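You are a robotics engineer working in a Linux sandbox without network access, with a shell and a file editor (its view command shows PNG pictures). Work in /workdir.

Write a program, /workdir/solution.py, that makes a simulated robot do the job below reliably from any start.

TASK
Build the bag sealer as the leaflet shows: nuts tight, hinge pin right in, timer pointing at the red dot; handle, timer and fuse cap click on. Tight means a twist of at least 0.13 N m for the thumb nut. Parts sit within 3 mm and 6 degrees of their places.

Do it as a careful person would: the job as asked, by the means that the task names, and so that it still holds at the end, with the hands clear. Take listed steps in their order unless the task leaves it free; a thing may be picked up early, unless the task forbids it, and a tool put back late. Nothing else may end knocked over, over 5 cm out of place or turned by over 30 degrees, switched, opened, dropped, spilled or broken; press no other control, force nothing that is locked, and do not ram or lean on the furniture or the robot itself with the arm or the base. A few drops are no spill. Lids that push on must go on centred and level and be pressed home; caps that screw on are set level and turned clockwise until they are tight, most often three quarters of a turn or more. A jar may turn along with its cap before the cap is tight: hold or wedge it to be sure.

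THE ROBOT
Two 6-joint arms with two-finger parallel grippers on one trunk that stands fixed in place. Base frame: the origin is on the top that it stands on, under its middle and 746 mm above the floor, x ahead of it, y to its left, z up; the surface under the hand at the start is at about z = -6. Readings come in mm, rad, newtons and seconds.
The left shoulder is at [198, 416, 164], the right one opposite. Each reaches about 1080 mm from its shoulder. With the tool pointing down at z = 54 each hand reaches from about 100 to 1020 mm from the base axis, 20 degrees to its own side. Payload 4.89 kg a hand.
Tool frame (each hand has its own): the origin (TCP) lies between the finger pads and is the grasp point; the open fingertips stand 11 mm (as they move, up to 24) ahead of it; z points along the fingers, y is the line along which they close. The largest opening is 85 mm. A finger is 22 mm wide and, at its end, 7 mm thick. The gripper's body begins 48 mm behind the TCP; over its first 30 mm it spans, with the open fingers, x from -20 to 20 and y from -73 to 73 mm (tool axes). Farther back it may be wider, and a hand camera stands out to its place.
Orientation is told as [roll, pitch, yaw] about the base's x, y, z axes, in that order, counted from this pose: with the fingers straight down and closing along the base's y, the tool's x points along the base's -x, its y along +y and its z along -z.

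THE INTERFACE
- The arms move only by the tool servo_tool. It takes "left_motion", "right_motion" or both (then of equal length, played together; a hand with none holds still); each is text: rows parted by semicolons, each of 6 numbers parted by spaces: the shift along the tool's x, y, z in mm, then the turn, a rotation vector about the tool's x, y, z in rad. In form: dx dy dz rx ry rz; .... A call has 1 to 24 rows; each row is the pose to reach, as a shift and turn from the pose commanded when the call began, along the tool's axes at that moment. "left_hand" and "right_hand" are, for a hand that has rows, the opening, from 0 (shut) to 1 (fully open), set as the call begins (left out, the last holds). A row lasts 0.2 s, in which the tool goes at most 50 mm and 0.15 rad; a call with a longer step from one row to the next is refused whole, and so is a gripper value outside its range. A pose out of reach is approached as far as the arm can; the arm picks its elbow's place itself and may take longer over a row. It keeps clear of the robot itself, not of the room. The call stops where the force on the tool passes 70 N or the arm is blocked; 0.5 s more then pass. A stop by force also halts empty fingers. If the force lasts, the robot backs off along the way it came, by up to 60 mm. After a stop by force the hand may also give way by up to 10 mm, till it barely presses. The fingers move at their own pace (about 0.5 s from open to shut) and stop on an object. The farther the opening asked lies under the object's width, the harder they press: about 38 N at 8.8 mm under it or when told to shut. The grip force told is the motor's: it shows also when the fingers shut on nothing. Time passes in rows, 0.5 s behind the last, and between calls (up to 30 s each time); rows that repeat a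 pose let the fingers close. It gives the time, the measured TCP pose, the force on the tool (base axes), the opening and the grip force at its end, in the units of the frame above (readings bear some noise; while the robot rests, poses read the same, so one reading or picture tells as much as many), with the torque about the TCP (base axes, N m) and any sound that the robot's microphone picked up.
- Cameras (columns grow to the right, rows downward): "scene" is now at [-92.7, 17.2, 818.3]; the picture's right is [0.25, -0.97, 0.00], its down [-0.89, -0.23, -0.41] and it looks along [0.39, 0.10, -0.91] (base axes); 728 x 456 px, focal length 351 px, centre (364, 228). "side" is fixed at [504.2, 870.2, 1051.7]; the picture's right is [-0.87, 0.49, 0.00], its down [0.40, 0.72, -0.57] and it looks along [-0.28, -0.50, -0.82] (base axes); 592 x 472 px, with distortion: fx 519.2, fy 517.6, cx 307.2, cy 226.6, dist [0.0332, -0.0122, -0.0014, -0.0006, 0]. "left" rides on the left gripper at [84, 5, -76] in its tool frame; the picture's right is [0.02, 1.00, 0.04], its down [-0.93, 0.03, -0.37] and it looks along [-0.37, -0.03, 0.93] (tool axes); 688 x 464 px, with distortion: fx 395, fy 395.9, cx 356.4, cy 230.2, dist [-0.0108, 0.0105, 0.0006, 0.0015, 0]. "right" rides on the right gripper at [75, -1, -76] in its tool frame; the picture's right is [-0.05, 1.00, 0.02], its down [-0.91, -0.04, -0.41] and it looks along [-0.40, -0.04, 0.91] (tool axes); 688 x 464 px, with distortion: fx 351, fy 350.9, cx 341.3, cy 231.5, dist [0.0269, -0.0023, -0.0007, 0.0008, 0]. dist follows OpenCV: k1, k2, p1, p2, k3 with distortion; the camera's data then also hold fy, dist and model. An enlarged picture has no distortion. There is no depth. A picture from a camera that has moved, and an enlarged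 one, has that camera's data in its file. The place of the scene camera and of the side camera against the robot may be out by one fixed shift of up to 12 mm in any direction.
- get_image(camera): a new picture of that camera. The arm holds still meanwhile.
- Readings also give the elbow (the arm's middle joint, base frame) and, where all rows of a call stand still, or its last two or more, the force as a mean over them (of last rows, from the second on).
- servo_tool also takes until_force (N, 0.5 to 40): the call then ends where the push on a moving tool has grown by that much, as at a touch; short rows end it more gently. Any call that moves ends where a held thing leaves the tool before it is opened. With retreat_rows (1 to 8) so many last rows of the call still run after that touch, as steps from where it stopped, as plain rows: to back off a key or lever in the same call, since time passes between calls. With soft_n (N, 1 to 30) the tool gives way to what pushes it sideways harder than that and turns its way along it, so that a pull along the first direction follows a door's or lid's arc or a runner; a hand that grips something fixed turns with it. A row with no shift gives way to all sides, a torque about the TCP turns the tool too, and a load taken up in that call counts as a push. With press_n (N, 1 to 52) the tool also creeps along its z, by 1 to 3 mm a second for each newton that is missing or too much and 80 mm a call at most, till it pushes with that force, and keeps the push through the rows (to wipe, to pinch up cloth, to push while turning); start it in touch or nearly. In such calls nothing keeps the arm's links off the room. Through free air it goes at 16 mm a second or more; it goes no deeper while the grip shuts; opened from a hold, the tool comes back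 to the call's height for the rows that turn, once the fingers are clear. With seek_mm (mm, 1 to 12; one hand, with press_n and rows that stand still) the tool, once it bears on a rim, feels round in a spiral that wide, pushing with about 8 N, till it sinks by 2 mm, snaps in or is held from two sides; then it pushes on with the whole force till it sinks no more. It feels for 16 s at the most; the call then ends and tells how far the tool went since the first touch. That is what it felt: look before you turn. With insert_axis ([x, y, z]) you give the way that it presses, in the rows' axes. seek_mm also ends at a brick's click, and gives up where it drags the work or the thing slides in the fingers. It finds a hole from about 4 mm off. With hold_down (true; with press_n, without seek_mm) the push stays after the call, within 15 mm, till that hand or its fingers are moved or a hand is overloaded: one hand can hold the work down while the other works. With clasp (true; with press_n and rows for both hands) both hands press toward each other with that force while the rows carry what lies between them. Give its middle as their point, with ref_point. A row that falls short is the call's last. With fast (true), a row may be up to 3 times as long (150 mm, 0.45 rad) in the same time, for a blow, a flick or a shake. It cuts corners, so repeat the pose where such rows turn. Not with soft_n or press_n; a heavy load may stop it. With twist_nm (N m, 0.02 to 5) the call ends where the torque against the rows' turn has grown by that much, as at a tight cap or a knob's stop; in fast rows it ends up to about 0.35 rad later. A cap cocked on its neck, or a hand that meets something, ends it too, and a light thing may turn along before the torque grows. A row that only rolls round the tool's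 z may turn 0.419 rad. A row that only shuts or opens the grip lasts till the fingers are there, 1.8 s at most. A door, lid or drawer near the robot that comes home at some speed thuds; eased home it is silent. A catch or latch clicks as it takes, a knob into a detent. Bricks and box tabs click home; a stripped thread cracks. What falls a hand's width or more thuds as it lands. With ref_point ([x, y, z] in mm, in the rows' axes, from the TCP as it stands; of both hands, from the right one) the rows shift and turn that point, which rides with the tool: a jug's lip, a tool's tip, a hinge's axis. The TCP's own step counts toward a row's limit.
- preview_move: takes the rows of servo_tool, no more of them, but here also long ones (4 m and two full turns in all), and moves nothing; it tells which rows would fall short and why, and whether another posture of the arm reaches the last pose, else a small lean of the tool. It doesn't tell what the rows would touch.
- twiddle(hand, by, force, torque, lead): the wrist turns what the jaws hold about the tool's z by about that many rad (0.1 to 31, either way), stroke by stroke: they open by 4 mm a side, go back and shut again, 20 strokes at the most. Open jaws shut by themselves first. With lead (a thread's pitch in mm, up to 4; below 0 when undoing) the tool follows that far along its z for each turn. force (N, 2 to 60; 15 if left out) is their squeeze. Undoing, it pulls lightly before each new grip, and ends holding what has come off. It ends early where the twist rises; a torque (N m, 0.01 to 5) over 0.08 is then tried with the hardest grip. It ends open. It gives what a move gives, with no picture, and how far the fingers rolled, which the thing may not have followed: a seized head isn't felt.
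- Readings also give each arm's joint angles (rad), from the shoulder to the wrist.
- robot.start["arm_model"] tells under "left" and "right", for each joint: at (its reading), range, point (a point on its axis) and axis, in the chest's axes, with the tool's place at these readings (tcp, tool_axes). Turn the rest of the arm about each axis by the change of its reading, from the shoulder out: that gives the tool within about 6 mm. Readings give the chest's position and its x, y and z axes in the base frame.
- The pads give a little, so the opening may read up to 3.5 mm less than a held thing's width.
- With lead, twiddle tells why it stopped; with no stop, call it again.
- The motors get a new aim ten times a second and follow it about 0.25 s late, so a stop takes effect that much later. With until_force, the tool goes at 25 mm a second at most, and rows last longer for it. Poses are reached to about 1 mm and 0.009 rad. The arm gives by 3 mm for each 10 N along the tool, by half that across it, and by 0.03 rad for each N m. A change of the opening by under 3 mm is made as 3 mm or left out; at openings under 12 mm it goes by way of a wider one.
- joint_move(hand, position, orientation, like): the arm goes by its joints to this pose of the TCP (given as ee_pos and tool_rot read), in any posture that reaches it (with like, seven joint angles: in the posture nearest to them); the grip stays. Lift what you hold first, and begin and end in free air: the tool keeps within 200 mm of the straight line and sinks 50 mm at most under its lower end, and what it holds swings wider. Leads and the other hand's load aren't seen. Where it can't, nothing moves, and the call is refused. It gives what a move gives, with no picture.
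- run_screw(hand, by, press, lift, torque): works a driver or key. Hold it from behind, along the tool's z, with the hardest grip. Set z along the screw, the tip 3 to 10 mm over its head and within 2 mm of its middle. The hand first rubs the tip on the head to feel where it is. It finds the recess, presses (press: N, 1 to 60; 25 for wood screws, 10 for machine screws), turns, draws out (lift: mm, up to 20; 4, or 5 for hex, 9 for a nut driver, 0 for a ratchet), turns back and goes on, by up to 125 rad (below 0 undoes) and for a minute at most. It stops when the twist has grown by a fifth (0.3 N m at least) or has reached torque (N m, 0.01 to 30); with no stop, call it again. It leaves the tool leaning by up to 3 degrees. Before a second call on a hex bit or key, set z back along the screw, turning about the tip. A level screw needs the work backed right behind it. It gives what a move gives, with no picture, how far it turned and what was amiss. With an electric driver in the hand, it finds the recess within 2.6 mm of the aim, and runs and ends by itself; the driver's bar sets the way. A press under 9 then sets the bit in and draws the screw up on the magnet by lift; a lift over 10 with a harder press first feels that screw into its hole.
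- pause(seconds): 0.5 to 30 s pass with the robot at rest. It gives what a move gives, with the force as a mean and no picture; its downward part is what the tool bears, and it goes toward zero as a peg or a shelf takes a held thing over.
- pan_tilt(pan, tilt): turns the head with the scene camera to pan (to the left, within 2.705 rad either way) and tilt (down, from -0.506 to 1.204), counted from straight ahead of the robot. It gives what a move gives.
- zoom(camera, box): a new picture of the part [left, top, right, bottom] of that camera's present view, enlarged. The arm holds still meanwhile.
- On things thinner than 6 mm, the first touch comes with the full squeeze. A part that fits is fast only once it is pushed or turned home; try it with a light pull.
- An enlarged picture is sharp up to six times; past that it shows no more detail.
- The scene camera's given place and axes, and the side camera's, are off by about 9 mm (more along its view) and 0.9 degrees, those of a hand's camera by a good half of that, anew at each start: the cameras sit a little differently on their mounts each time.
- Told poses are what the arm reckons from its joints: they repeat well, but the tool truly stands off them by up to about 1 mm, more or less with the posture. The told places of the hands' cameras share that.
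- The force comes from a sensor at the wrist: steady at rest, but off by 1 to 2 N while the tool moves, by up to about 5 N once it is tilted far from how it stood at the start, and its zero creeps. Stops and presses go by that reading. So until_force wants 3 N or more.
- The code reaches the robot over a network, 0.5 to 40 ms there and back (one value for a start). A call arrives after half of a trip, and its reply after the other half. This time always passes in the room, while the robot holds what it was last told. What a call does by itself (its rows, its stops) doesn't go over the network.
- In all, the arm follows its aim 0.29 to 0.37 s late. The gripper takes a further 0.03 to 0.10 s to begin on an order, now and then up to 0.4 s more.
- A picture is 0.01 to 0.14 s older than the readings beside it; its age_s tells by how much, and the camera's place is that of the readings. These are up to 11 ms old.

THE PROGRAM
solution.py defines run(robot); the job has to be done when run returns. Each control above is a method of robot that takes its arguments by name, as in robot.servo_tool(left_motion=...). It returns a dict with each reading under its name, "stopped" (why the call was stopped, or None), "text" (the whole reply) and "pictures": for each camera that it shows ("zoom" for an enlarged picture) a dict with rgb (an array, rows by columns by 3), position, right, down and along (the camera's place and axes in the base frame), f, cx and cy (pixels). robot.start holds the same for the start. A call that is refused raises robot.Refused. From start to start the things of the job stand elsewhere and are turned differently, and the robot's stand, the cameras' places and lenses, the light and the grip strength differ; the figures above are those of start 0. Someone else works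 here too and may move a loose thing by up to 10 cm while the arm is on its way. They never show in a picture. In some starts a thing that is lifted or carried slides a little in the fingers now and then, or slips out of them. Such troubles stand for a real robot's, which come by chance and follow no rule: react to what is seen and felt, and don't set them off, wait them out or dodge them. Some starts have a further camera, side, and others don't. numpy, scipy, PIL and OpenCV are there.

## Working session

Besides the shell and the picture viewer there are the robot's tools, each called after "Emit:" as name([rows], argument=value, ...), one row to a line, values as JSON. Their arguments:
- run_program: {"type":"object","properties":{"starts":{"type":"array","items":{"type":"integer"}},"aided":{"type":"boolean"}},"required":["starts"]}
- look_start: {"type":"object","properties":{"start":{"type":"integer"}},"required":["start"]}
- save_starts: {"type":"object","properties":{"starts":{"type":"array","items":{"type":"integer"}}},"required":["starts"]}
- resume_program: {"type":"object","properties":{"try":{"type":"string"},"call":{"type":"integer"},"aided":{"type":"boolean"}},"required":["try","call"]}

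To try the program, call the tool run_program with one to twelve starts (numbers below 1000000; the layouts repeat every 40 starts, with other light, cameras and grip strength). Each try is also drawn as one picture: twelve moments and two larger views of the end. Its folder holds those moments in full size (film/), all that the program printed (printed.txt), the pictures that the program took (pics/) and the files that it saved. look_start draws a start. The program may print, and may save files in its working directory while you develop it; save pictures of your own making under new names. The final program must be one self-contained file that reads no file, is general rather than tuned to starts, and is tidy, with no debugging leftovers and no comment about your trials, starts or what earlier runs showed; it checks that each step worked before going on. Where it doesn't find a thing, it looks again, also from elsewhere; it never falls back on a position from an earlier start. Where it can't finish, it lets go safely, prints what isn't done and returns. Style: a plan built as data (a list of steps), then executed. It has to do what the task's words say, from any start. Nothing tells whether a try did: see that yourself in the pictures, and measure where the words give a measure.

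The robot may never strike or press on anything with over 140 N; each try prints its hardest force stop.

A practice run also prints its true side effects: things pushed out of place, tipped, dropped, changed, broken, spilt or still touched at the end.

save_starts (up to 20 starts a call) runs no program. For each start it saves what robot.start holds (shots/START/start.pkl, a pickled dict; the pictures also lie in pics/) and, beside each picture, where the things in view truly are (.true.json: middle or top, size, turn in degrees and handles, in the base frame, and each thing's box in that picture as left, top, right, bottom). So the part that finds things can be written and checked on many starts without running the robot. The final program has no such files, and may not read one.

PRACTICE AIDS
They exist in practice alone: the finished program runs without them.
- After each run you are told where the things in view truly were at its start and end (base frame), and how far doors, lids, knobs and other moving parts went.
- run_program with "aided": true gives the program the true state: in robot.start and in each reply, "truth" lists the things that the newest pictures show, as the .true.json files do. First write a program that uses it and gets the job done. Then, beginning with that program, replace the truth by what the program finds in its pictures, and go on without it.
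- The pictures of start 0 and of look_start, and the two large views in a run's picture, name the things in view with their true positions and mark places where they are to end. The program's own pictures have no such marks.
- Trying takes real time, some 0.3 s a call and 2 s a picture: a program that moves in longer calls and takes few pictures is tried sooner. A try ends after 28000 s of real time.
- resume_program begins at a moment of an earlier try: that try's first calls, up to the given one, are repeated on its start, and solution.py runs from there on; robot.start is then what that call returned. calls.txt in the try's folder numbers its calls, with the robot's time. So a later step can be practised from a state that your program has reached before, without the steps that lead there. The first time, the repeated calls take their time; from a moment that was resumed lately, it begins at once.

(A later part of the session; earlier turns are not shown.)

```bash
cd /workdir; cat src/g_bench.py src/d_parts.py
```

```text
# ---------------------------------------------------------------- how the parts can be held

@dataclass(eq=False)
class Grasp:
    pose: np.ndarray        # of the tool, in the part's frame
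    width: float
    cost: float


@dataclass(eq=False)
class Kind:
    name: str
    shape: Shape
    grasps: list
    twins: list             # the turns of its own frame that leave it the same
    foci: np.ndarray        # the places where it meets the body, to be looked at closely
    round: bool
    squeeze: float          # how far under its width the fingers are told to go

    @property
    def spins(self):
        return len(self.twins) >= len(SPINS)


SPINS = [turn(angle * EZ) for angle in np.arange(24) * PI / 12]


def grasps_at(tips, back, across, width, cost):
    """The two grasps, with the camera on either side, whose fingers end at tips and close along across."""
    place = np.asarray(tips, float) + tip_depth(width) * back
    return [Grasp(frame(place, side * np.cross(across, back), -back), width, cost) for side in (1, -1)]


SLANTS = [(0, 0), (0.3, 22), (-0.3, 22), (0.55, 30), (-0.55, 30)]      # of the fingers along a long part, with their costs


def long_grasps(k, middle, width, depths, up=EZ, across=EY, places=(0, -14, 14, -28, 28), aside=0):
    """Grasps from above, near the middle of a long part; depths are (height of the fingertips, cost)."""
    return [grasp for x, (depth, cost), (slant, extra) in itertools.product(places, depths, SLANTS) if not slant or abs(x) != 14
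            for grasp in grasps_at((k * middle + x) * EX + k * aside * across + (depth + 9 * abs(slant)) * up,
                                   np.cos(slant) * up + np.sin(slant) * EX, across, k * width, cost + extra + abs(x) / 3)]


def side_grasps(k, middle, half_width, height):
    """Grasps of a long part that lies on its side."""
    return [grasp for side in (-1, 1)
            for grasp in long_grasps(k, middle, height, [(2 - k * half_width, -9)], side * EY, EZ, (-28, 28), height / 2)]


def round_grasps(k, radius, low, high, centre, usual=0):
    """Grasps of a round part by its band from low to high, from all slopes, with the fingertips more or less beyond its axis."""
    radius, band, grasps = k * radius, k * np.linspace(low, high, 60), []
    for degrees in range(0, 181, 15):
        sin, cos = np.sin(np.radians(degrees)), np.cos(np.radians(degrees))
        within = min(radius - 1.3 - 11 * abs(cos), 5)
        reaches = [(within, 0)] + [(4, 1.5)] * int(within < 2) if 20 < degrees < 160 else [(0, 0), (-6, 2.5), (6, 2.5)]
        for (beyond, extra), z in itertools.product(reaches, np.arange(-7.5, band[-1] + 12, 1.5)):
            depth, aside = beyond * sin + (band - z) * cos, beyond * cos - (band - z) * sin
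            held = band[(depth > 0) & (np.abs(aside) < 10.5)]
            if len(held) and np.ptp(held) > 3.8 and depth.max() < 24:
                cost = (extra + 0.1 * abs(degrees - usual) + max(min(np.ptp(band), 11) - np.ptp(held), 0)
                        + 0.1 * abs(held.mean() - k * centre) + 0.1 * abs(depth.max() - 15))
                grasps += grasps_at((-beyond, 0, z), np.array([sin, 0, cos]), EY, 2 * radius, cost)
    return grasps


def catalogue(k):
    """The kinds of parts, for a set of k times the usual size."""
    same, either_way = [np.eye(4)], [np.eye(4), turn(PI * EZ)]

    def any_face(twins, height):
        return twins + [shift(z=k * height) @ turn(PI * EX) @ twin for twin in twins]

    strip = long_grasps(k, 0, 5.6, [(-3.8, 0)]) + long_grasps(k, 0, 5.6, [(-3.8, -10)], places=(-86 * k, 86 * k))
    strip += long_grasps(k, 0, 5.6, [(-3.3, 0)], -EZ, places=(-28, 28))
    for x in (-110 * k, 110 * k):
        strip += grasps_at((x, 0, 1.2), EZ, EY, k * 13.7, 30)
        strip += [grasp for side in (-1, 1) for grasp in grasps_at((x, -4 * side, 2.5), side * EY, EZ, k * 4.6, 0)]
    rows = [
        ("insulating bar", long_grasps(k, 0, 13.6, [(3, 0), (8, 9)]) + side_grasps(k, 0, 6.8, 11.7),
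         any_face(either_way, 12), (-85, 85)),
        ("heating strip", strip, either_way, (-110, 110)),
        ("non-stick cover", long_grasps(k, 0, 21, [(2, 0)]), either_way, (-70, 70)),
        ("clamp strip", long_grasps(k, 0, 13.8, [(0, 0), (1.3, 2)]) + side_grasps(k, 0, 6.9, 6),
         any_face(either_way, 6), (-75, 75)),
        ("pressure arm", long_grasps(k, -3, 19.8, [(12, 0)]) + side_grasps(k, -3, 9.9, 31.8)
         + long_grasps(k, -3, 19.8, [(-24, 0)], -EZ, places=(-28, 28)), same, (-115, 120)),
        ("thumb nut", round_grasps(k, 8.75, 0.5, 11.5, 6), any_face(SPINS, 12), (0,)),
        ("ceramic fuse", round_grasps(k, 3.05, 0.5, 31.5, 16), any_face(SPINS, 32), (0,)),
        ("timer knob", round_grasps(k, 12.9, 0.5, 16, 8), same, (0,)),
        ("fuse cap", round_grasps(k, 10.35, 0.5, 22, 13), SPINS, (0,)),
        ("hinge pin", round_grasps(k, 7, 38.5, 51, 36, usual=90), SPINS, (0,)),
        ("arm handle", round_grasps(k, 17.95, 17, 26.6, 19), SPINS, (0,)),
    ]
    kinds = {}
    for name, grasps, twins, foci in rows:
        shape = SHAPES[name].scaled(k)
        kinds[name] = Kind(name, shape, grasps, twins, np.array([(k * x, 0, shape.middle[2]) for x in foci]),
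                           len(foci) == 1, 2.5 if shape.limp else 9.0)
    return kinds


CAMERA_FRONT = [(x, y, -55) for x in (65, 90, 115) for y in (-28, 0, 28)]


@lru_cache(maxsize=None)
def hand_points(gap):
    """Points all over the fingers and the gripper's body, in the tool's frame."""
    points = [(x, y, -48) for x in (-20, 20) for y in np.linspace(-1, 1, 9) * (gap / 5 + 56)]
    for box in finger_boxes(gap):
        step = 3.7 if box[0, 1] < 15 else 10
        xs, ys = (np.linspace(low, high, int((high - low) / step) + 2) for low, high in box[:2])
        points += [(x, y, box[2, 1] - z) for x in xs for y in ys for z in (0, 5, 12, 24)
                   if z == 0 or x in box[0] or y in box[1]]
    return np.array(points + CAMERA_FRONT, float)


def clearance(points, things, enough=5.0):
    """How near the points come to the things (shape, pose)."""
    least = enough
    for shape, pose in things:
        local = apply(inverse(pose), points)
        near = (np.abs(local - shape.middle) < np.ptp(shape.corners, axis=0) / 2 + enough).all(1)
        if near.any():
            least = min(least, shape.distance(local[near]).min())
    return least


# ---------------------------------------------------------------- what is where

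@dataclass(eq=False)
class Part:
    kind: Kind
    local: np.ndarray       # its pose on what carries it
    carrier: str = "table"  # "table" while it lies loose, a hand, or "body" once it is fitted
    sag: float = 0.0
    hand: str = None        # the hand that works on it on the body
    tries: int = 0          # how often it was to be seated in the present grip
    shunned: list = field(default_factory=list)     # tool poses in which the fingers have been at it before


class Bench:
    """The body and the parts, as last seen."""

    def __init__(self, rig, body, scale):
        self.rig, self.body, self.scale, self.height = rig, body, scale, body[2, 3]
        self.shape, self.rough_shape = BODY.scaled(scale), ROUGH_BODY.scaled(scale)
        self.kinds, self.parts = catalogue(scale), []
        self.lost = {}          # by kind, where a part went missing
        self.examined = []      # kinds and the places where they were looked for closely since then
        self.boards = []        # balls round the places where parts were first found
        self.ledges = []        # the boards' edges, where they were seen beside small parts
        self.refresh()

    def on_body(self, points):
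        return apply(self.body, self.scale * np.asarray(points, float))

    def base(self, step):
        return next(part for part in self.parts if part.kind.name == step.on)

    def seat(self, step):
        base = self.pose(self.base(step)) if step.on else self.body
        return level(place_of(base), yaw_of(base)) @ resized(step.seat, self.scale)

    def carrier_pose(self, carrier):
        return self.rig.pose(carrier) if carrier in HANDS else self.body if carrier == "body" else np.eye(4)

    def pose(self, part):
        return self.carrier_pose(part.carrier) @ part.local

    def put(self, part, pose, carrier=None):
        part.carrier = carrier or part.carrier
        part.local = inverse(self.carrier_pose(part.carrier)) @ pose
        if part not in self.parts:
            self.parts.append(part)
        self.refresh()

    def forget(self, part):
        self.lost[part.kind.name], self.examined = place_of(self.pose(part)), []
        self.parts = [other for other in self.parts if other is not part]
        self.refresh()

    def missing(self, name):
        return sum(step.name == name for step in PLAN) - sum(part.kind.name == name for part in self.parts)

    def loose(self, name):
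        return [part for part in self.parts if part.kind.name == name and part.carrier == "table"]

    def held(self, hand):
        return next((part for part in self.parts if part.carrier == hand), None)

    def things(self, but=None):
        """The body and all known parts, as (shape, pose)."""
        return [(self.shape, self.body)] + [(part.kind.shape, self.pose(part)) for part in self.parts if part is not but]

    def refresh(self):
        """Tell the arms what they carry and what stands in their way."""
        body = [(x, y, 35, 48) for x in range(-120, 121, 40) for y in (-30, 30)] + [(125, 20, 85, 30)]
        clutter = [np.c_[self.on_body(np.array(body)[:, :3]), np.array(body)[:, 3]]]
        self.rig.loads = {hand: NO_BALLS for hand in HANDS}
        for part in self.parts:
            balls = part.kind.shape.balls()
            if part.carrier in HANDS:
                self.rig.loads[part.carrier] = np.c_[apply(part.local, balls[:, :3]), balls[:, 3]]
            else:
                clutter.append(np.c_[apply(self.pose(part), balls[:, :3]), balls[:, 3]])
        self.rig.clutter = np.vstack(clutter)
# ---------------------------------------------------------------- the sealer and its parts
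# All sizes are those of a 300 mm body; the pictures tell by how much the real set is smaller or larger.

DECK = 58.0
STUDS = [(-24 + x, 20 + y) for x, y in ((-70, -25), (70, 25), (70, -25), (-70, 25))]


def body_shape(rough):
    """The body; its rounded outer edges serve only for a rough fit."""
    shape = Shape().solid([(i * x, j * y, z) for x, y, z in ((150, 62, 0), (150, 62, 55.5), (147.5, 59.5, DECK))
                           for i in (-1, 1) for j in (-1, 1)])
    if rough:
        shape.rectangle((-149, 149), (-61.2, 61.2), 57).rectangle((-149.7, 149.7), (-61.8, 61.8), 1)
    shape.rectangle((-125.65, 77.65), (11.33, 28.67), DECK)
    for x, y in STUDS:
        shape.lathe(x, y, [(2.5, DECK), (2.5, 73.2), (1.5, 75)])
    for side in (-1, 1):
        shape.lathe(side * 110 - 24, 20, [(6, DECK), (6, 63)]).lathe(side * 110 - 24, 20, [(2, 63), (2, 68), (1.2, 70)])
        cheek = ((10.5, DECK), (16.5, DECK), (16.5, 103), (13.5, 103), (10.5, 97.7))
        shape.prism((105, 144), [(20 + side * y, z) for y, z in cheek]).ring((125, 20 + side * 16.5, 87), 3.7, EY)
    shape.box((105, 119), (9.5, 30.5), (DECK, 75.8)).box((136.3, 140.3), (9.5, 30.5), (DECK, 90.7))
    shape.lathe(-24, -39, [(3, DECK), (3, 68.2), (2.2, 70.2)]).ring((-44, -39, 58.6), 3.5)
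    shape.lathe(31, -44, [(5, DECK), (5, 61.2), (3, 63.3)])
    return shape.lathe(-127, -44, [(6.9, DECK), (6.9, 75)]).ring((-127, -44, 75), 3.6)


BODY, ROUGH_BODY = body_shape(False), body_shape(True)


def strip_shape():
    shape = Shape().box((-103.5, 103.5), (-2.8, 2.8), (0.3, 0.9))
    for x in (-110, 110):
        shape.lathe(x, 0, [(6.85, 0.3), (6.8, 4.7)]).ring((x, 0, 4.9), 2.55)
    return shape


def cover_shape():
    shape = Shape(limp=True).box((-98, 98), (-33, 33), (0, 0.6)).box((-98, 98), (-10.5, 10.5), (0.6, 7))
    for x, y in itertools.product((-70, 70), (-25, 25)):
        shape.ring((x, y, 0.6), 2.95)
    return shape


def clamp_shape():
    shape = Shape().box((-94.9, 94.9), (-6.9, 6.9), (0, 6))
    for x, z in itertools.product((-70, 70), (0, 6)):
        shape.ring((x, 0, z), 3.1)
    return shape


def arm_shape(signs_only=False):
    """The pressure arm; with signs_only it has no edges but those that tell its ends apart: the peg's and the hinge hole's."""
    shape, beam = Shape(), ((-140.5, 140.5), (-9.9, 9.9), (10.1, 31.8))
    if signs_only:
        shape.solid(list(itertools.product(*beam)))
    else:
        shape.box(*beam).box((-110, 69), (-4.6, 4.6), (0.2, 10.1))
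    shape.lathe(-111.5, 0, [(3.4, 31.8), (3.4, 41.8), (2.2, 44)])
    return shape.ring((128.5, -9.9, 21), 3.5, EY).ring((128.5, 9.9, 21), 3.5, EY)


SHAPES = {
    "insulating bar": Shape().box((-100, 100), (-6.8, 6.8), (0.3, 11.7)),
    "heating strip": strip_shape(),
    "non-stick cover": cover_shape(),
    "clamp strip": clamp_shape(),
    "pressure arm": arm_shape(),
    "thumb nut": Shape().lathe(0, 0, [(8.75, 0.1), (8.75, 11.9)]).ring((0, 0, 11.9), 2.9).ring((0, 0, 0.1), 2.9),
    "ceramic fuse": Shape().lathe(0, 0, [(3.05, 0.2), (3.05, 6.4), (3.05, 25.6), (3.05, 31.8)]),
    "timer knob": Shape().lathe(0, 0, [(12.9, 0.2), (12.85, 16.4)]).ring((0, 0, 0.2), 3.4),
    "fuse cap": Shape().lathe(0, 0, [(10.35, 0.2), (10.35, 22.5)]).ring((0, 0, 0.2), 7.6),
    "hinge pin": Shape().lathe(0, 0, [(1.65, 0), (3, 3.1), (3, 38)]).lathe(0, 0, [(7, 38), (7, 51.6)]),
    "arm handle": Shape().lathe(0, 0, [(10.95, 0.2), (10.95, 12.3)]).ring((0, 0, 0.2), 4.3)
                         .lathe(0, 0, [(10.95, 12.3), (17.95, 16.8), (17.95, 26.8), (13, 31.9)]),
}
```

```bash
cd /workdir; cat src/i_measure.py src/i_search.py
```

```text
# ---------------------------------------------------------------- measuring a part

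def resting(kind, pose):
    """The pose swung to the nearest in which the part lies square to the table."""
    up = pose[2, :3]
    faces = [EZ, -EZ] + ([unit(up * (1, 1, 0))] if kind.round else [EY, -EY])
    return swung(pose, apply(pose, kind.shape.middle), pose[:3, :3] @ max(faces, key=lambda face: face @ up), EZ)


def fit_part(kind, pose, views, blinds, reaches=(4, 2, 1, 0.5), sag=0.0, known=True):
    """Fit a part's model to the views. A lean too slight to show on so small a part is taken out.

    A long part that is seen from one side alone keeps its known distance and slope.
    """
    slack, spacing = (np.array([4, 4, 4, 0.15, 0.15, 0]), 1.0) if kind.round else (np.array([4, 4, 4, 0.04, 0.15, 0.15]), 1.5)
    if known and views and not kind.round:
        sides = unit(apply(inverse(pose), [view.eye for view in views]) * (0, 1, 1))
        if np.ptp(sides, axis=0).max() < 0.15:
            facing = np.arange(3) == np.abs(sides[0]).argmax()
            slack *= np.r_[~facing, facing]
    fit = fit_edges(kind.shape, pose, views, slack, reaches, spacing, blinds, pose[:3, :3], sag)
    size = np.ptp(kind.shape.corners, axis=0)
    levers = np.maximum(np.roll(size, 1), np.roll(size, 2)) / 2
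    leans = turn_of(inverse(fit.pose) @ resting(kind, fit.pose))
    slight = (levers < 23) & (np.abs(leans) * levers < 1.1)
    if kind.round:
        slight &= np.abs(fit.pose[2, :3]) < 0.5
    pose = fit.pose @ turned_about(np.eye(4), kind.shape.middle, leans * slight)
    slack[3:] *= ~slight
    return fit_edges(kind.shape, pose, views, slack, (0.8, 0.4, 0.35), spacing, blinds, pose[:3, :3], fit.sag)


def fit_held(kind, poses, tool, views, blinds):
    """Fit a part that is or was in the fingers: at one of these poses, or slid or swung from the first."""
    sags = (0, 4, 7) if kind.shape.limp else (0,)
    fit = best_fit([fit_part(kind, pose, views, blinds, sag=sag) for pose in poses for sag in sags])
    if fit.score < 0.6 or fit.weakest < 0.4:
        log("  poor", fit.score, fit.weakest, fit.count)  # DEV
        starts = [shift(*slide * tool[:3, axis]) @ poses[0] for axis in range(3) for slide in (-12, -6, 6, 12)]
        starts += [turned_about(poses[0], apply(tool, (0, 0, 15)), swing / kind.shape.radius * tool[:3, 1])
                   for swing in (-24, -16, -8, 8, 16, 24)]
        rival = best_fit([fit_part(kind, start, views, blinds, (6, 4, 2, 1, 0.5), fit.sag) for start in starts])
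        if rival.count > fit.count / 2 and (merit(rival) > 1.08 * merit(fit) or rival.weakest > fit.weakest + 0.2):
            return rival
    return fit


def backing(kind, fit, views, blinds):
    """How well the views from one place bear a fit out by themselves."""
    slack = 0.7, 0.7, 0.7, 0.005, 0.005, 0.005
    return fit_edges(kind.shape, fit.pose, views, slack, (1, 0.5, 0.35), 1.2, blinds, sag=fit.sag).score


def close_ups(bench, hand, kind, pose, border=6.0):
    """Enlarged pictures of the part: all of it, and the ends of a long one."""
    rig = bench.rig
    views = [rig.look(hand, apply(pose, kind.shape.corners), border)]
    if not kind.round:
        foci = apply(pose, kind.foci)
        views += [rig.look(hand, focus, border + 14 + kind.shape.corners[:, 1].max())
                  for focus in foci[rig.frames(hand, rig.pose(hand), foci)]]
    return views


def with_pointer(kind, pose, views):
    """The knob's pose, turned so that its x axis runs along its red pointer."""
    radius, _, top = kind.shape.corners.max(0)
    cells = plan_grid((-radius, radius), (-radius, radius), 0.2, 1.02 * top)
    cells = cells[norm(cells[..., :2]) < 0.88 * radius]
    points, spread, side = apply(pose, cells), np.zeros((2, 2)), np.zeros(2)
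    for view in views:
        colours = np.log(sample(view.tones(1), view.project(points)) + 8)
        redness = colours[:, 0] - colours[:, 1]
        red = cells[(redness > np.median(redness) + 0.45) & view.sees(points, [(kind.shape, pose)]), :2]
        if len(red) > 150:
            spread, side = spread + len(red) * np.cov(red.T), side + red.sum(0)
    way = np.linalg.eigh(spread)[1][:, 1]
    way *= way @ side
    return pose @ turn(np.arctan2(way[1], way[0]) * EZ) if side.any() else pose


def mouth_shows(kind, pose, view, blinds):
    """Above 0 if the view shows the lower end as the open one, below 0 if as the closed one.

    The open end of the cap is dark inside; that of the knob bears no pointer.
    """
    facing = unit(place_of(pose) - view.eye) @ pose[:3, 2]
    rims = np.array([apply(pose, circle(0, EZ, share * kind.shape.corners[:, 0].max(), 60)[0]) for share in (0.61, 0.87)])
    seen = view.sees(rims, blinds).all(0)
    if facing < 0.1 or seen.mean() < 0.4:
        return 0.0
    inner, outer = np.log(sample(view.tones(1), view.project(rims[:, seen])) + 8)
    if kind.name == "fuse cap":
        return facing * np.clip(np.quantile((outer - inner).mean(1), 0.75) - 0.33, -0.2, 0.2)
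    redness = inner[:, 0] - inner[:, 1]
    return facing * (-1 if redness.max() > np.median(redness) + 0.45 else 0.5 * seen.all())


def oriented(kind, pose, views, blinds):
    """The pose, put right in what the outline does not tell: which end is which, and where the knob points."""
    if kind.name == "pressure arm":
        ends = pose, pose @ turned_about(np.eye(4), kind.shape.middle, PI * EZ)
        signs = arm_shape(signs_only=True).scaled(kind.shape.radius / SHAPES[kind.name].radius)
        fits = [fit_edges(signs, end, views, (0.7, 0.7, 0.7, 0, 0, 0), (1, 0.5, 0.35), 0.6, blinds) for end in ends]
        log("  signs", [(round(float(f.score), 2), f.count) for f in fits])  # DEV
        return ends[1] if fits[1].count > 40 and fits[1].score > 0.35 and merit(fits[1]) > 1.6 * merit(fits[0]) else pose
    if kind.name in ("fuse cap", "timer knob"):
        ends = pose, pose @ turned_about(np.eye(4), kind.shape.middle, PI * EX)
        pose = max(ends, key=lambda end: sum(mouth_shows(kind, end, view, blinds) for view in views))
    return with_pointer(kind, pose, views) if kind.name == "timer knob" else pose
# ---------------------------------------------------------------- searching for loose parts

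GREY, WHITE, DARK, BLUE, RED, YELLOW, EDGY, SPECK = range(8)
CELL = 2.0
SEARCHED = ((-TABLE_DEPTH + 10, -20), (-TABLE_WIDTH / 2 + 10, TABLE_WIDTH / 2 - 10))
SUPPORTS = (0, 8, 16)       # the table, a board on it, the rails on a board
SURVEY = [(x, y) for y, xs in ((-170, (-560, -385, -210)), (-380, (-210, -385, -560)),
                               (170, (-560, -385, -210)), (380, (-210, -385, -560))) for x in xs]
OUTSKIRTS = [(x, y) for y, xs in ((0, (-600, -380)), (-270, (-300, -480, -690)), (-540, (-650, -400, -150)),
                                  (270, (-300, -480, -690)), (540, (-650, -400, -150))) for x in xs]


def ground_of(view, height):
    """Where the ray of every fourth pixel meets this height."""
    return view.on_level(plan_grid((1.5, view.size[1]), (1.5, view.size[0]), 4, 0)[..., 1::-1], height)


@lru_cache(maxsize=len(OUTSKIRTS))
def tints(view):
    """How much each pixel has of each tint, from 0 to 255, mostly against the wood around it."""
    def ramp(value, low, high):
        return np.clip((value - low) / (high - low), 0, 1)

    def around(image, low, high):
        return low + cv2.medianBlur(np.uint8(255 * ramp(image, low, high)), 81) * np.float32((high - low) / 255)

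    colours, softer = (np.log(cv2.GaussianBlur(np.float32(view.rgb), (0, 0), blur) + 8) for blur in (0.7, 1.4))
    light, red, yellow = colours.mean(2), colours[..., 0] - colours[..., 1], colours[..., 1] - colours[..., 2]
    warm, lighter = red + yellow - view.lens.cast(), light - around(light, 2, 6)
    wood, smooth = around(warm, 0.33, 2), cv2.GaussianBlur(warm, (0, 0), 1.0)
    grey = ramp(wood - warm, 0.06 + 0.08 * wood, 0.14 + 0.25 * wood) * ramp(warm, -0.3, -0.15)
    black = ramp(light - np.quantile(light, 0.7), -0.5, -0.8) * ramp(np.abs(warm - 0.05), 0.35, 0.2)
    rim = np.sort([np.roll(smooth, step, (0, 1)) for step in np.rint(hoop(8)).astype(int)], 0)[2]
    slope = np.sqrt(sum(norm(change) ** 2 for change in np.gradient(softer, axis=(0, 1))))
    shares = {
        GREY: grey,
        WHITE: grey * ramp(lighter, 0, 0.3),
        DARK: np.maximum(grey * ramp(lighter, 0.3, -0.1), black),
        BLUE: ramp(warm, 0.15, -0.2),
        RED: ramp(red - around(red, -0.5, 1.5), 0.2, 0.4),
        YELLOW: ramp(yellow - around(yellow, -0.5, 1.5), 0.15, 0.5),
        EDGY: ramp(slope - np.median(slope), 0.012, 0.04),
        SPECK: ramp(rim - smooth, 0.05, 0.25) * ramp(warm, -0.3, -0.15),
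    }
    return {tint: np.uint8(255 * share + 0.5) for tint, share in shares.items()}


def spots(xs, ys):
    return np.array(list(itertools.product(np.ravel(xs), np.ravel(ys))), float)


def hoop(*radii):
    return np.vstack([circle(0, EZ, radius, 10)[0][:, :2] for radius in radii])


def oblong_look(tint, half_length, beside):
    stretches = np.linspace(-half_length + 5, half_length - 5, 18).reshape(3, 6)
    return ([(tint, True, spots(xs, 0)) for xs in stretches] + [(tint, False, spots(stretches[:, ::2], (-beside, beside))),
            (tint, False, spots((-half_length - 7, half_length + 7), (0, beside)))])


def blob_look(tint, within, beyond):
    return [(tint, True, hoop(within / 2)), (tint, True, hoop(within)), (tint, False, hoop(beyond))]


ALONG = np.linspace(-85, 85, 8)
BAR_LOOK = oblong_look(WHITE, 93, 14)
COVER_LOOK = ([(EDGY, True, spots(ALONG, y)) for y in (-31.7, (-10, 10), 31.7)]
              + [(EDGY, True, spots(x, (-26, -18, 0, 18, 26))) for x in (-94, 94)]
              + [(EDGY, True, spots((-69, -65, 65, 69), (-24, 24))), (EDGY, False, spots(ALONG[2:6], (-23, 0, 23))),
                 (GREY, False, spots(ALONG[2:6], (-25, -12, 0, 12, 25)))])
STRIP_LOOK = oblong_look(GREY, 99, 8) + [(EDGY, True, hoop(3, 6) + (x, 0)) for x in (-105.5, 105.5)]
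PIN_LOOK = [(YELLOW, True, hoop(4) + (18, 0)), (GREY, True, spots(np.arange(-22, 8, 4), 0)),
            (YELLOW, False, hoop(14) + (18, 0)), (GREY, False, spots((-36, -42, -48), 0))]
BULGE_LOOK = [(DARK, True, hoop(6.5)), (DARK, False, np.array([11.5 * heading(yaw)[:2] for yaw in np.linspace(-1.25, 1.25, 9)]))]
# How the kinds look from above, the plainest first: at what height, in which turns, and where tints are there or wanting.
LOOKS = {
    "pressure arm": [(25, range(0, 180, 3), oblong_look(BLUE, 134, 28))],
    "clamp strip": [(7, range(0, 180, 3), BAR_LOOK)],
    "insulating bar": [(11, range(0, 180, 3), BAR_LOOK)],
    "heating strip": [(1, np.arange(0, 180, 1.5), STRIP_LOOK)],
    "non-stick cover": [(3, range(0, 180, 2), COVER_LOOK)],
    "fuse cap": [(15, [0], blob_look(RED, 7, 22))],
    "arm handle": [(25, [0], blob_look(DARK, 13, 27))],
    "timer knob": [(15, [0], blob_look(WHITE, 9.5, 21))],
    "hinge pin": [(7, range(0, 360, 15), PIN_LOOK)],
    "thumb nut": [(7, [0], blob_look(DARK, 6.5, 15)), (7, range(0, 360, 20), BULGE_LOOK)],
    "ceramic fuse": [(31, [0], blob_look(SPECK, 1.6, 7)), (3, range(0, 180, 15), oblong_look(SPECK, 16, 8))],
}


class Chart:
    """The tints of several pictures, laid together on a plan of the table or the body's top, without what is known."""

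    def __init__(self, bench, views, on_body=False):
        self.table, self.size, self.masks, self.plans = bench.rig.table, bench.scale / USUAL_SCALE, {}, {}
        self.supports = DECK * bench.scale + np.array([0, 7]) if on_body else SUPPORTS
        self.grid = plan_grid(*SEARCHED, CELL, 0)
        body = bench.shape, bench.body
        known = [(part.kind.shape, bench.pose(part)) for part in bench.parts if part.kind.round or part.carrier != "body"]
        known += [(LEAFLET_STAND, bench.rig.leaflet @ shift(-12, side * 14)) for side in (-1, 1)]
        for view in views:
            points = ground_of(view, bench.height)
            seen = view.sees(points, known) & (view.sees(points, [body]) != on_body)
            self.masks[view] = cv2.resize(np.float32(ndimage.binary_erosion(seen)), tuple(view.size))

    def plan(self, tint, height):
        """The mean of the pictures' tint, for things at this height."""
        if (tint, height) not in self.plans:
            total = np.zeros((*self.grid.shape[:2], 2), np.float32)
            for view, mask in self.masks.items():
                pixels = view.size * spots((0.3, 0.7), (0.3, 0.7))
                local = apply(inverse(self.table), view.on_level(pixels, self.table[2, 3] + height))
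                warp = cv2.getPerspectiveTransform(np.float32(pixels), np.float32((local - self.grid[0, 0])[:, 1::-1] / CELL))
                total += cv2.warpPerspective(np.dstack([mask * tints(view)[tint] / 255, mask]), warp, self.grid.shape[1::-1])
            self.plans[tint, height] = total[..., 0] / (total[..., 1] + 0.05)
        return self.plans[tint, height]

    def matches(self, height, yaw, look):
        """The cells in which the plan has this look, and how clearly."""
        cells, product = None, 1.0
        for tint, wanted, points in look:
            plan, steps = self.plan(tint, height), np.rint(self.size * points @ turn(yaw * EZ)[:2, :2].T / CELL).astype(int)
            if cells is None:
                cells = np.argwhere(sum(np.roll(plan, -step, (0, 1)) for step in steps) > 0.3 * len(steps))
            share = plan[tuple(np.clip(cells[:, None] + steps, 0, np.array(plan.shape) - 1).T)].mean(0)
            product = product * (0.04 + 0.96 * (share if wanted else (1 - share) ** 2))
            cells, product = cells[product > 0.45 ** len(look)], product[product > 0.45 ** len(look)]
        return cells, product ** (1 / len(look))

    def hints(self, name, height, degrees, look):
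        """Where parts of this kind may lie by one of their looks, the likeliest first: level poses on their support."""
        found = [np.zeros((0, 5))]
        for support, yaw in itertools.product(self.supports, np.radians(degrees)):
            cells, scores = self.matches(support + height, yaw, look)
            found.append(np.c_[scores, self.grid[tuple(cells.T)] + support * EZ, np.full(len(cells), yaw)])
        found = np.vstack(found)
        while len(found):
            score, *place, yaw = found[found[:, 0].argmax()]
            away = found[:, 1:4] - place
            reach = max(SHAPES[name].radius * 0.7, 12)
            found = found[(np.abs(away @ heading(yaw)) > reach) | (np.abs(away @ heading(yaw + PI / 2)) > 12)]
            yield score, self.table @ level(place, yaw)


def look_down(bench, point, distance=330, unlike=EZ):
    """Bring a free hand's camera over the point, or as near as it gets, but not to look along unlike; tells which."""
    rig, options = bench.rig, []
    inward = unit(apply(rig.table, (-TABLE_DEPTH / 2, 0, 0)) - point) * (1, 1, 0)
    for hand, short, pitch, yaw in itertools.product(HANDS, (0, 60, 120), (0.35, 0.0, -0.3), np.arange(12) * PI / 6):
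        pose = rig.aimed(hand, point + short * inward, distance, yaw, pitch)
        joints = joints_for(hand, pose)
        if joints is not None and bench.held(hand) is None and (pose @ rig.mount(hand))[:3, 2] @ unlike < 0.93:
            effort = np.abs(joints - rig.joints(hand)).max() + 12 * max(joints[0] - 0.55, 0) + short / 30
            options.append((effort - 3 * pitch + 0.7 * abs(np.sin(yaw - yaw_of(rig.table))), hand, pose))
    for _, hand, pose in sorted(options, key=lambda option: option[0]):
        if rig.frames(hand, pose, [point]).all() and rig.ease(hand, [pose]) > 15 and rig.route(hand, pose)[0] >= 0:
            rig.travel(hand, pose, FULL_GAP, then=[raised(pose, -0.3 * distance)], settle=1)
            return hand
    raise Trouble("no hand's camera gets over the place")


def look_again(bench, hand, point, way):
    """Get a view from another side, best by a swing round the point along this level way; tells which hand has it, if any."""
    rig = bench.rig
    ray = unit(point - place_of(rig.pose(hand) @ rig.mount(hand)))
    way = way * np.sign(way @ ray + 1e-6)
    poses = [turned_about(rig.pose(hand), point, angle * axis)
             for axis in (np.cross(way, EZ), way) for angle in (0.55, -0.55, 0.35, -0.35)]
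    for pose in sorted(poses, key=lambda pose: lean(pose) > 0.8):
        if in_sight(place_of(pose @ rig.mount(hand)), point[None], bench.things()[:1]).all() and rig.ease(hand, [pose]) > 15 and (
                rig.route(hand, pose)[0] >= 0 and ball_gap(rig.sweep(hand, [pose])[TRUNK_BALLS:], rig.clutter) > 10):
            rig.travel(hand, pose, settle=1)
            return hand
    with suppress(Trouble):
        return look_down(bench, point, 280, ray)


def rests(kind, hint, leaning=False):
    """The poses in which a part may lie at the hint's place: flat, or leaning on something."""
    if kind.round and leaning:
        turns = [spin @ turn(slope * EY) for spin in SPINS[::4] for slope in (0.5, 1.1, PI - 0.5)]
    elif kind.round:
        turns = [np.eye(4), turn(PI * EX)] + [spin @ turn(PI / 2 * EY) for spin in SPINS[::2]]
    else:
        rolls = {round(2 / PI * np.arctan2(grasp.pose[1, 2], -grasp.pose[2, 2])) % 4 for grasp in kind.grasps}
        turns = [turn(yaw * EZ) @ turn(slope * EY) @ turn(roll * PI / 2 * EX) for roll in rolls
                 for yaw in (0, PI)[:1 + (len(kind.twins) == 1)] for slope in ((-0.06, 0.06) if leaning else (0,))]
    poses = [turned @ shift(*-kind.shape.middle) for turned in turns]
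    return [hint @ raised(pose, -apply(pose, kind.shape.corners)[:, 2].min()) for pose in poses]


def recognise(bench, kinds, hint, views):
    """The kind and the fit that best explain what the views show at the hint's place."""
    blinds, found = [(shape, raised(pose, -2)) for shape, pose in bench.things()], []     # lest they hide what lies on them
    for leaning in (False, True):
        for kind in kinds:
            play = 0.2 if leaning and kind.round else 0.03
            rough = [fit_edges(kind.shape, pose, views, (6, 6, 6, play, play, 0.2), (7, 5, 3, 2, 1), 2, blinds)
                     for pose in rests(kind, hint, leaning)]
            found += [(kind, fit_part(kind, fit.pose, views, blinds, (2, 1, 0.5), fit.sag, known=False))
                      for fit in sorted(rough, key=merit)[-4:]]
        kind, fit = max(found, key=lambda rival: merit(rival[1]))
        flips = [fit.pose @ turned_about(np.eye(4), kind.shape.middle, PI * axis) for axis in np.eye(3)]
        found += [(kind, fit_part(kind, pose, views, blinds, known=False)) for pose in flips if kind.name == "pressure arm"]
        kind, fit = max(found, key=lambda rival: merit(rival[1]) * (1 + 0.02 * rival[1].pose[2, 2]))
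        if fit.score > 0.66:
            break
    log("  rivals", [(k.name[:4], round(float(f.pose[2, 2]), 1), round(float(f.score), 2), f.count) for k, f in sorted(found, key=lambda f: -merit(f[1]))[:5]])  # DEV
    fit.pose = oriented(kind, max((fit.pose @ twin for twin in kind.twins), key=lambda pose: pose[2, 2]), views, blinds)
    return kind, fit


LEDGE = Shape().box((0, 10), (-8, 8), (-8, 0))


def ledges_near(bench, part, views):
    """The stretches of a board's edge that all views show beside a small part on the table: as (shape, pose)."""
    middle, ledges = (*apply(bench.pose(part), part.kind.shape.middle)[:2], bench.height + SUPPORTS[1]), []
    points, cells = middle + plan_grid((-42, 42), (-42, 42), 0.5, 0), plan_grid((4, 32), (-21, 21), 0.5, 0)
    yaws, rises = np.arange(120) * PI / 60, np.inf
    for view in views:
        seen = ndimage.binary_erosion(view.sees(points, bench.things()), iterations=3)[..., None]
        changes = seen * np.float32(np.gradient(np.log(sample(view.tones(2), view.project(points)) + 8), axis=(0, 1)))
        across = [sample(np.tensordot(np.float32(heading(yaw)[:2]), changes, 1),
                         2 * apply(turn(yaw * EZ), cells)[..., 1::-1] + 84) for yaw in yaws]
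        rises = np.minimum(rises, norm(np.median(np.reshape(across, (len(yaws), len(cells), 3, -1, 3)), 3)))
    rises += np.minimum(rises, np.median(rises, 2, keepdims=True))
    rises *= rises > 0.19
    while rises.any():
        index, row = np.unravel_index(rises.sum(2).argmax(), rises.shape[:2])
        log("  ledge", np.degrees(yaws[index]), cells[row, 0, 0], rises[index, row])  # DEV
        ledges += [(LEDGE, level(middle, yaws[index]) @ shift(cells[row, 0, 0], y))
                   for y, rise in zip((-14, 0, 14), rises[index, row]) if rise]
        rises[np.abs(wrap(yaws - yaws[index])) < 0.6] = 0
    return ledges


def examine(bench, name, hint):
    """Look closely from two sides at a place where a part of this kind may lie, and note the part if it is there."""
    kinds = [bench.kinds[other] for other in LOOKS if LOOKS[other][0][2] is LOOKS[name][0][2]]
    pose = rests(bench.kinds[name], hint)[0]
    point = apply(pose, bench.kinds[name].shape.middle)
    hand = look_down(bench, point, 240 if kinds[0].round else 300)
    views = [bench.rig.look(hand, apply(pose, bench.kinds[name].shape.corners), 22)]
    kind, fit = recognise(bench, kinds, hint, views)
    if fit.score < 0.4:
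        log("EXAMINED", name, "->", kind.name, fit.score, fit.weakest, fit.count, "aside")  # DEV
        return
    second = look_again(bench, hand, point, unit((fit.pose[:3, 2] + 0.2 * fit.pose[:3, 1]) * (1, 1, 0)))
    latest, needed = close_ups(bench, second or hand, kind, fit.pose, 20 if kind.round else 14), 0.47 if second else 0.65
    kind, fit = recognise(bench, kinds, hint, views + latest)
    outline = apply(fit.pose, kind.shape.skeleton)
    aside, low = norm((apply(fit.pose, kind.shape.middle) - point)[:2]), outline[:, 2].min()
    shown = all(backing(kind, fit, some, bench.things()) > needed and some[0].sees(outline, bench.things()).mean() > 0.25
                for some in (views, latest))
    log("EXAMINED", name, "->", kind.name, fit.score, fit.weakest, fit.count, "aside", aside, "low", low - bench.height, "up", fit.pose[2, :3], "sag", fit.sag, "shown", shown, needed, [round(float(backing(kind, fit, some, bench.things())), 2) for some in (views, latest)])  # DEV
    new = all(norm(apply(bench.pose(part), part.kind.shape.middle) - apply(fit.pose, kind.shape.middle)) > 5
              for part in bench.parts if part.kind in kinds)
    at_hint = aside < 14 and bench.height - 3.5 < low < hint[2, 3] + 22
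    if shown and new and at_hint and fit.score > 0.43 and bench.missing(kind.name):
        part = Part(kind, fit.pose, sag=fit.sag)
        bench.put(part, fit.pose)
        if kind.round and low < bench.height + 4.5:
            bench.ledges += ledges_near(bench, part, views)


def take_stock(bench, views, on_body):
    """Examine what these pictures show of the parts that are missing, but for places that were examined twice in vain."""
    def fresh(hint):
        vain = sum(other == name and norm((place - place_of(hint))[:2]) < 9 for other, place in bench.examined)
        return vain < 2 and clearance(apply(hint, [(0, 0, 5)]), bench.things()[1:]) > 0

    for name, look in ((name, look) for name, looks in LOOKS.items() for look in looks if bench.missing(name)):
        hints = (hint for score, hint in Chart(bench, views, on_body).hints(name, *look) if score > 0.52 and fresh(hint))
        for hint in itertools.islice(hints, bench.missing(name) + 5):
            log("hint", name, place_of(hint))  # DEV
            bench.examined.append((name, place_of(hint)))
            with suppress(Trouble):
                examine(bench, name, hint)
            if not bench.missing(name):
                break


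def search(bench, names):
    """Look for the missing parts of these kinds: where they got lost, then over the boards, then all over the table."""
    rig = bench.rig
    rounds = [[(*bench.lost[name][:2] + aside, bench.height) for aside in hoop(60)[1::3]] for name in names if name in bench.lost]
    rounds += [apply(rig.table, [(x, y, 0) for x, y in stations]) for stations in (SURVEY, OUTSKIRTS)]
    for points in rounds:
        views = []
        for point in points:
            with suppress(Trouble):
                views.append(rig.look(look_down(bench, np.array(point))))
        for on_body in (False, True):
            take_stock(bench, views, on_body)
            if not any(map(bench.missing, names)):
                return
```

```bash
cd /workdir; cat dev/dbg.py dev/rs.py dev/fake.py dev/env.py dev/st.py dev/mont.py dev/lg.sh dev/ed.py; cat dev/t67.py | head -40; ls shots | tr '\n' ' '; ls runs/030_start555/pics | wc -l; ls runs/030_start555/pics | tail -5
```

```text
# ---- DEV ONLY
import pickle as _pickle, time as _time, builtins as _bi
_META=[]; _RIG=[None]; TAG=['']; _N=[0]; _LOG=open('log.txt','w'); _T0=_time.time()
np.set_printoptions(precision=2,suppress=True,linewidth=170)
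def log(*a):
    _bi.print(*[(round(float(x),3) if isinstance(x,(float,np.floating)) else x) for x in a],file=_LOG); _LOG.flush()
def print(*a):
    _bi.print(*a); log('PRINT',*a)
_call0=Rig.call
def _call(self,control,**a):
    _RIG[0]=self
    try: r=_call0(self,control,**a)
    except Exception as e:
        log('   REFUSED',control,str(e)[:200]); raise
    _N[0]+=1
    if r.get('truth'): self.truth=r['truth']
    if control in('get_image','zoom'):
        h=a['camera']
        _META.append(dict(tag=TAG[0],cam=h,call=_N[0],now={k:v for k,v in self.now.items() if k not in('pictures','text','arm_model','truth')},truth=r.get('truth'),error=self.lenses[h].error.copy() if h in self.lenses else None,base=getattr(self.lenses.get(h),'base',np.eye(4)).copy()))
        log(f"   pic {len(_META)-1} {h} {a.get('box','')}")
    else:
        hs=[h for h in HANDS if h+'_motion' in a or a.get('hand')==h]
        extra=[l for l in r['text'].split('\n') if not l.startswith(('left_','right_','time_s','chest','head','stops so far')) and 'joints allow' not in l]
        log(f"   #{_N[0]} t={r.get('time_s')} {control[:5]}",*[f"{k.split('_')[-1] if 'hand' in k else k}={round(v*(85 if k.endswith('_hand') else 1),2) if isinstance(v,float) else v}" for k,v in a.items() if 'motion' not in k],*[f"{h[0]} n={a.get(h+'_motion','').count(';')+1} p={r[h+'_ee_pos']} r={r[h+'_tool_rot']} F={r[h+'_contact_force']} T={r[h+'_ft_torque']} gap={r[h+'_finger_gap']}/{r[h+'_grip_force']}".replace(', ',',') for h in hs],' | '.join(extra))
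    return r
Rig.call=_call
def _dump(**k):
    import resource; log('real time',_time.time()-_T0,'cpu',_time.process_time(),'MB',resource.getrusage(0).ru_maxrss/1e3)
    _pickle.dump(dict(meta=_META,**k),open('meta.pkl','wb'))
# restore rig/bench at a picture of a run
exec(open('/workdir/dev/sv.py').read())
Rig.travel=_tr
def restore(run,step,pic=None):
    m=loadrun(run); s=int(run.split('start')[1]); S=m['snaps'][step]
    r=Fake(s%40); rig=Rig.__new__(Rig); rig.robot=r; rig.lenses=m['lenses']
    for h in HANDS: vars(rig.lenses[h]).update(S['lenses'][h])
    rig.table,rig.leaflet,rig.mounts,rig.dice,rig.clicks=S['table'],S['leaflet'],S['mounts'],np.random.default_rng(0),0
    rig.now=r.now=dict(S['now'] if pic is None else m['meta'][pic]['now']); rig.aims={h:rig.pose(h) for h in HANDS}
    rig.loads={h:NO_BALLS for h in HANDS}; rig.clutter=FAR_AWAY; rig.berths=rig.find_berths()
    bench=Bench(rig,S['body'].copy(),S['scale']); bench.boards=S['boards']
    for n,l,c,sag in S['parts']: bench.parts.append(Part(bench.kinds[n],l.copy(),c,sag))
    bench.refresh()
    return m,bench,rig
# kinematic stand-in for the robot (no pictures, no contacts)
class Fake:
    class Refused(Exception): pass
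    def __init__(s,n): s.start=loadstart(n); s.now=dict(s.start); s.t=0
    def P(s,h): r=s.now[h+'_tool_rot']; return tool_pose(s.now[h+'_ee_pos'],r[2],r[1],r[0])
    def servo_tool(s,**a):
        s.now=dict(s.now,stopped=None,text='')
        for h in HANDS:
            if h+'_motion' in a:
                rows=np.array([r.split() for r in a[h+'_motion'].split(';')],float); s.t+=0.2*len(rows)+0.5
                assert len(rows)<=24
                last=np.eye(4)
                for r in rows:
                    Q=shift(*r[:3])@turn(r[3:]); d=inverse(last)@Q; last=Q
                    assert norm(place_of(d))<=50 and norm(turn_of(d))<=0.1501,(r,)
                Q=s.P(h)@last; s.now[h+'_ee_pos']=place_of(Q); s.now[h+'_tool_rot']=Rotation.from_matrix((Q@DOWN)[:3,:3]).as_euler('xyz')
                q=joints_for(h,Q); assert q is not None; s.now[h+'_joint angles']=np.insert(q,2,0)
                if h+'_hand' in a: s.now[h+'_finger_gap']=max(85*a[h+'_hand'],getattr(s,'width',0)-1.5)
        return s.now
    def zoom(s,camera,box): return dict(s.now,pictures={'zoom':s.start['pictures'][camera]})
    def get_image(s,camera): return dict(s.now,pictures={camera:s.start['pictures'][camera]})
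_tr=Rig.travel
def _travel(self,hand,goal,*a,**k):
    c=self.route(hand,goal)
    if c[0]<0: print('\n   ROUTE',hand,round(c[0],1),place_of(self.pose(hand)),self.joints(hand),place_of(goal),joints_for(hand,goal),round(self.ease(hand,[goal])))
    return _tr(self,hand,goal,*a,**k)
Rig.travel=_travel
import glob,json,pickle,os,sys,time
for _f in sorted(glob.glob('/workdir/src/[a-z]_*.py')):
    exec(compile(open(_f).read(),_f,'exec'))
sys.path.insert(0,'/workdir/dev')
from mont import mont
from truth import truth
np.set_printoptions(precision=2,suppress=True,linewidth=170)
def loadpic(f):
    d=json.load(open(f[:-4]+'.json')); d['rgb']=cv2.imread(f)[...,::-1].copy()
    for k in ('position','right','down','along'): d[k]=np.array(d[k])
    return d
def draw(view,items,k=1.0,spacing=1.0,r=10):
    im=cv2.resize(view.rgb[...,::-1],None,fx=k,fy=k,interpolation=cv2.INTER_CUBIC)
    for n,(shape,pose) in enumerate(items):
        loc,_=shape.edges(apply(inverse(pose),view.eye),spacing)
        P=apply(pose,loc); P=P[view.sees(P,items)]
        for u,v in (view.project(P)+0.5)*k-0.5: cv2.circle(im,(int(u*16),int(v*16)),r,[(0,255,0),(255,0,255),(0,255,255)][n%3],-1,cv2.LINE_AA,4)
    return im
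def loadrun(d):
    d=glob.glob('/workdir/runs/'+d)[0]
    m=pickle.load(open(d+'/meta.pkl','rb'))
    fs=sorted([f for f in glob.glob(d+'/pics/*.png') if not os.path.basename(f).startswith('000_')],key=lambda f:int(os.path.basename(f).split('_')[0]))
    if len(fs)!=len(m['meta']): print('MISMATCH',len(fs),len(m['meta']))
    m['lenses']={h:Lens(loadpic(d+f'/pics/000_{h}.png')) for h in ('left','right','scene') if os.path.exists(d+f'/pics/000_{h}.png')}
    for x,f in zip(m['meta'],fs):
        x['file']=f; h=x['cam']
        if h in HANDS:
            r=x['now'][h+'_tool_rot']; x['tool']=x.get('base',np.eye(4))@tool_pose(x['now'][h+'_ee_pos'],r[2],r[1],r[0]); x['gap']=x['now'][h+'_finger_gap']
            if x.get('error') is not None and h in m['lenses']: m['lenses'][h].error=x['error']; m['lenses'][h].base=x.get('base',np.eye(4))
    m['dir']=d
    return m
def viewof(m,x,blind=True):
    if isinstance(x,int): x=m['meta'][x]
    v=View(loadpic(x['file']),m['lenses'][x['cam']],[(finger_shape(x['gap'],0.8),x['tool'])] if blind and 'tool' in x else [])
    v.meta=x
    return v
def loadcal(s):
    m=loadrun(f'006_start{s}'); cal=pickle.load(open(f'/workdir/dev/cal{s}.pkl','rb'))
    for h in HANDS: m['lenses'][h].error=cal[h][0]
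    m['scale']=np.mean([cal[h][2] for h in HANDS]); m['z']=np.mean([cal[h][1][2,3] for h in HANDS]); m['body']=cal['left'][1]
    return m
def loadstart(s): return pickle.load(open(f'/workdir/shots/{s}/start.pkl','rb'))
import glob,re,sys
for d in sorted(sum((glob.glob(p) for p in sys.argv[2:]),[])):
    on=False; out=[]; prev=None
    for l in open(d+'/log.txt'):
        if l.startswith('====='): on=sys.argv[1] in l
        if not on: continue
        g=re.search(r'gap=([\d.-]+)/([\d.-]+)',l)
        if l.startswith('choice'): out.append('| '+re.sub(r'\s+','',l.split('array(')[1])[:-2] if 'array' in l else '|none')
        if l.startswith('pick fit'): out.append('z'+l.split(' z ')[1].split()[0][:4])
        if g:
            s=(round(float(g[1])*2)/2,float(g[2])>5)
            if (s[1] or prev and prev[1]) and s!=prev: out.append(f"{g[1]}/{float(g[2]):.0f}")
            prev=s
        if l.startswith('  part'): out.append(re.sub(r'\s+',' ',l[6:].strip())[:4]+str([round(float(x)) for x in l[l.index('[')+1:l.index(']')].split()]).replace(' ',''))
        if l.startswith('SET IN'): out.append('short'+l.split()[-3])
        if l.startswith('PRINT'): out.append('!'+l.split(':')[1].strip()[:14])
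    print(d[:3],d[9:],*out)
import sys,cv2,numpy as np
def mont(files,out,cols=3,scale=1.0,label=True):
    ims=[]
    for f in files:
        im=cv2.imread(f) if isinstance(f,str) else f
        im=cv2.resize(im,None,fx=scale,fy=scale,interpolation=cv2.INTER_AREA if scale<1 else cv2.INTER_CUBIC)
        if label and isinstance(f,str): cv2.putText(im,f[-34:],(3,14),0,0.45,(0,255,255),1)
        ims.append(im)
    h=max(i.shape[0] for i in ims);w=max(i.shape[1] for i in ims)
    rows=(len(ims)+cols-1)//cols
    M=np.zeros((rows*h,cols*w,3),np.uint8)
    for k,i in enumerate(ims): M[k//cols*h:k//cols*h+i.shape[0],k%cols*w:k%cols*w+i.shape[1]]=i
    cv2.imwrite(out,M)
if __name__=='__main__':
    mont(sys.argv[4:],sys.argv[1],int(sys.argv[2]),float(sys.argv[3]))
#!/bin/bash
# usage: lg.sh rundir from-regex to-regex  -> compact log
awk -v a="$2" -v b="$3" '$0~a{p=1;print;next} p&&b!=""&&$0~b{p=0} p' /workdir/runs/$1/log.txt | grep -v "^   pic " | sed -E 's/stopped in row ([0-9]+) \((left|right) hand\): the force on the tool changed by as much as was asked; the commanded pose now lies on the row.s line, as far along as the tool got/STOP\1/; s/ T=\[[^]]*\]//; s/servo //; s/^ +//' | cut -c1-${W:-260}
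def sub(p,a,b,n=1):
    p='/workdir/src/'+p; s=open(p).read()
    assert s.count(a)>=1,(p,a)
    assert n==0 or s.count(a)==n,(p,a,s.count(a))
    open(p,'w').write(s.replace(a,b))
def cut(p,a,b,new):
    p='/workdir/src/'+p; s=open(p).read(); i=s.index(a); j=s.index(b,i+1) if b else len(s)
    open(p,'w').write(s[:i]+new+s[j:])
# kinematic smoke test of the whole plan with perfect sight
exec(open('/workdir/dev/rs.py').read())
Rig.travel=_tr
VERB=os.environ.get('V')
def log(*a):
    if VERB and str(a[0]).startswith(('choice','handing')): print(round(time.process_time()),*a)
_fe=fit_edges
def perfect():
    global fit_edges,fit_part,oriented
    fit_edges=lambda shape,pose,*a,**k: Fit(pose.copy(),.8,500,0.,.8)
    fit_part=lambda kind,pose,*a,**k: Fit(pose.copy(),.8,500,0.,.8)
    oriented=lambda k,p,v,b:p
Rig.look=lambda s,*a,**k: type('V',(),dict(pose=np.eye(4),eye=np.random.rand(3)*900))()
Rig.holds=lambda s,h:True
Fake.twiddle=lambda s,**k: dict(s.now,stopped='x',text='torque asked')
_pick=pick
def pick(b,p,c):
    b.rig.robot.width=c.width
    try: _pick(b,p,c)
    finally: b.rig.robot.width=0
_insp=inspect
def inspect(b,p,s,*a):
    if p.kind.name=='hinge pin' and not hasattr(p,'seen'): p.seen=1; b.put(p,b.seat(s)@shift(z=1.9))
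    else: b.put(p,b.seat(s))
    return _insp(b,p,s)
_press=press
def press(b,*a):
    _press(b,*a); b.rig.clicks=1; return 0

runs={}
for d in sorted(glob.glob('/workdir/runs/0*')):
    b=os.path.basename(d)
    if b[:3] in('016','019','020','021','022','024','025') and 0 in pickle.load(open(d+'/meta.pkl','rb')).get('snaps',{}): runs[int(b.split('start')[1])%40]=b
perfect(); seed=int(sys.argv[3])
for k in (list(map(int,sys.argv[4:])) or sorted(runs)[int(sys.argv[1])::int(sys.argv[2])]):
    m,bench,rig=restore(runs[k],0); g=np.random.default_rng(100*seed+k)
    rig.table=rig.table@level((*g.normal(0,(14,25)),0),g.normal(0,.02)); rig.leaflet=rig.leaflet@level((*g.normal(0,8,2),0),g.normal(0,.02)); rig.berths=rig.find_berths(); rig.dice=g; out=[]; t0=time.time()
    for st in PLAN:
        if not bench.loose(st.name): out.append('-'); continue
        if st.on and not any(p.kind.name==st.on and p.carrier=='body' for p in bench.parts): continue
0 1 10 1046 11 12 13 14 15 16 17 18 19 2 20 21 22 23 24 25 26 27 28 29 3 30 300 301 302 303 304 305 306 307 308 309 31 310 311 312 313 314 315 316 317 318 319 32 320 321 322 323 324 325 326 327 328 329 33 330 331 332 333 334 335 336 337 338 339 34 35 36 37 38 39 4 40 46 48 5 5002 520 6 7 8 86 9 1194
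994_right.png
996_right.json
996_right.png
998_right.json
998_right.png
```

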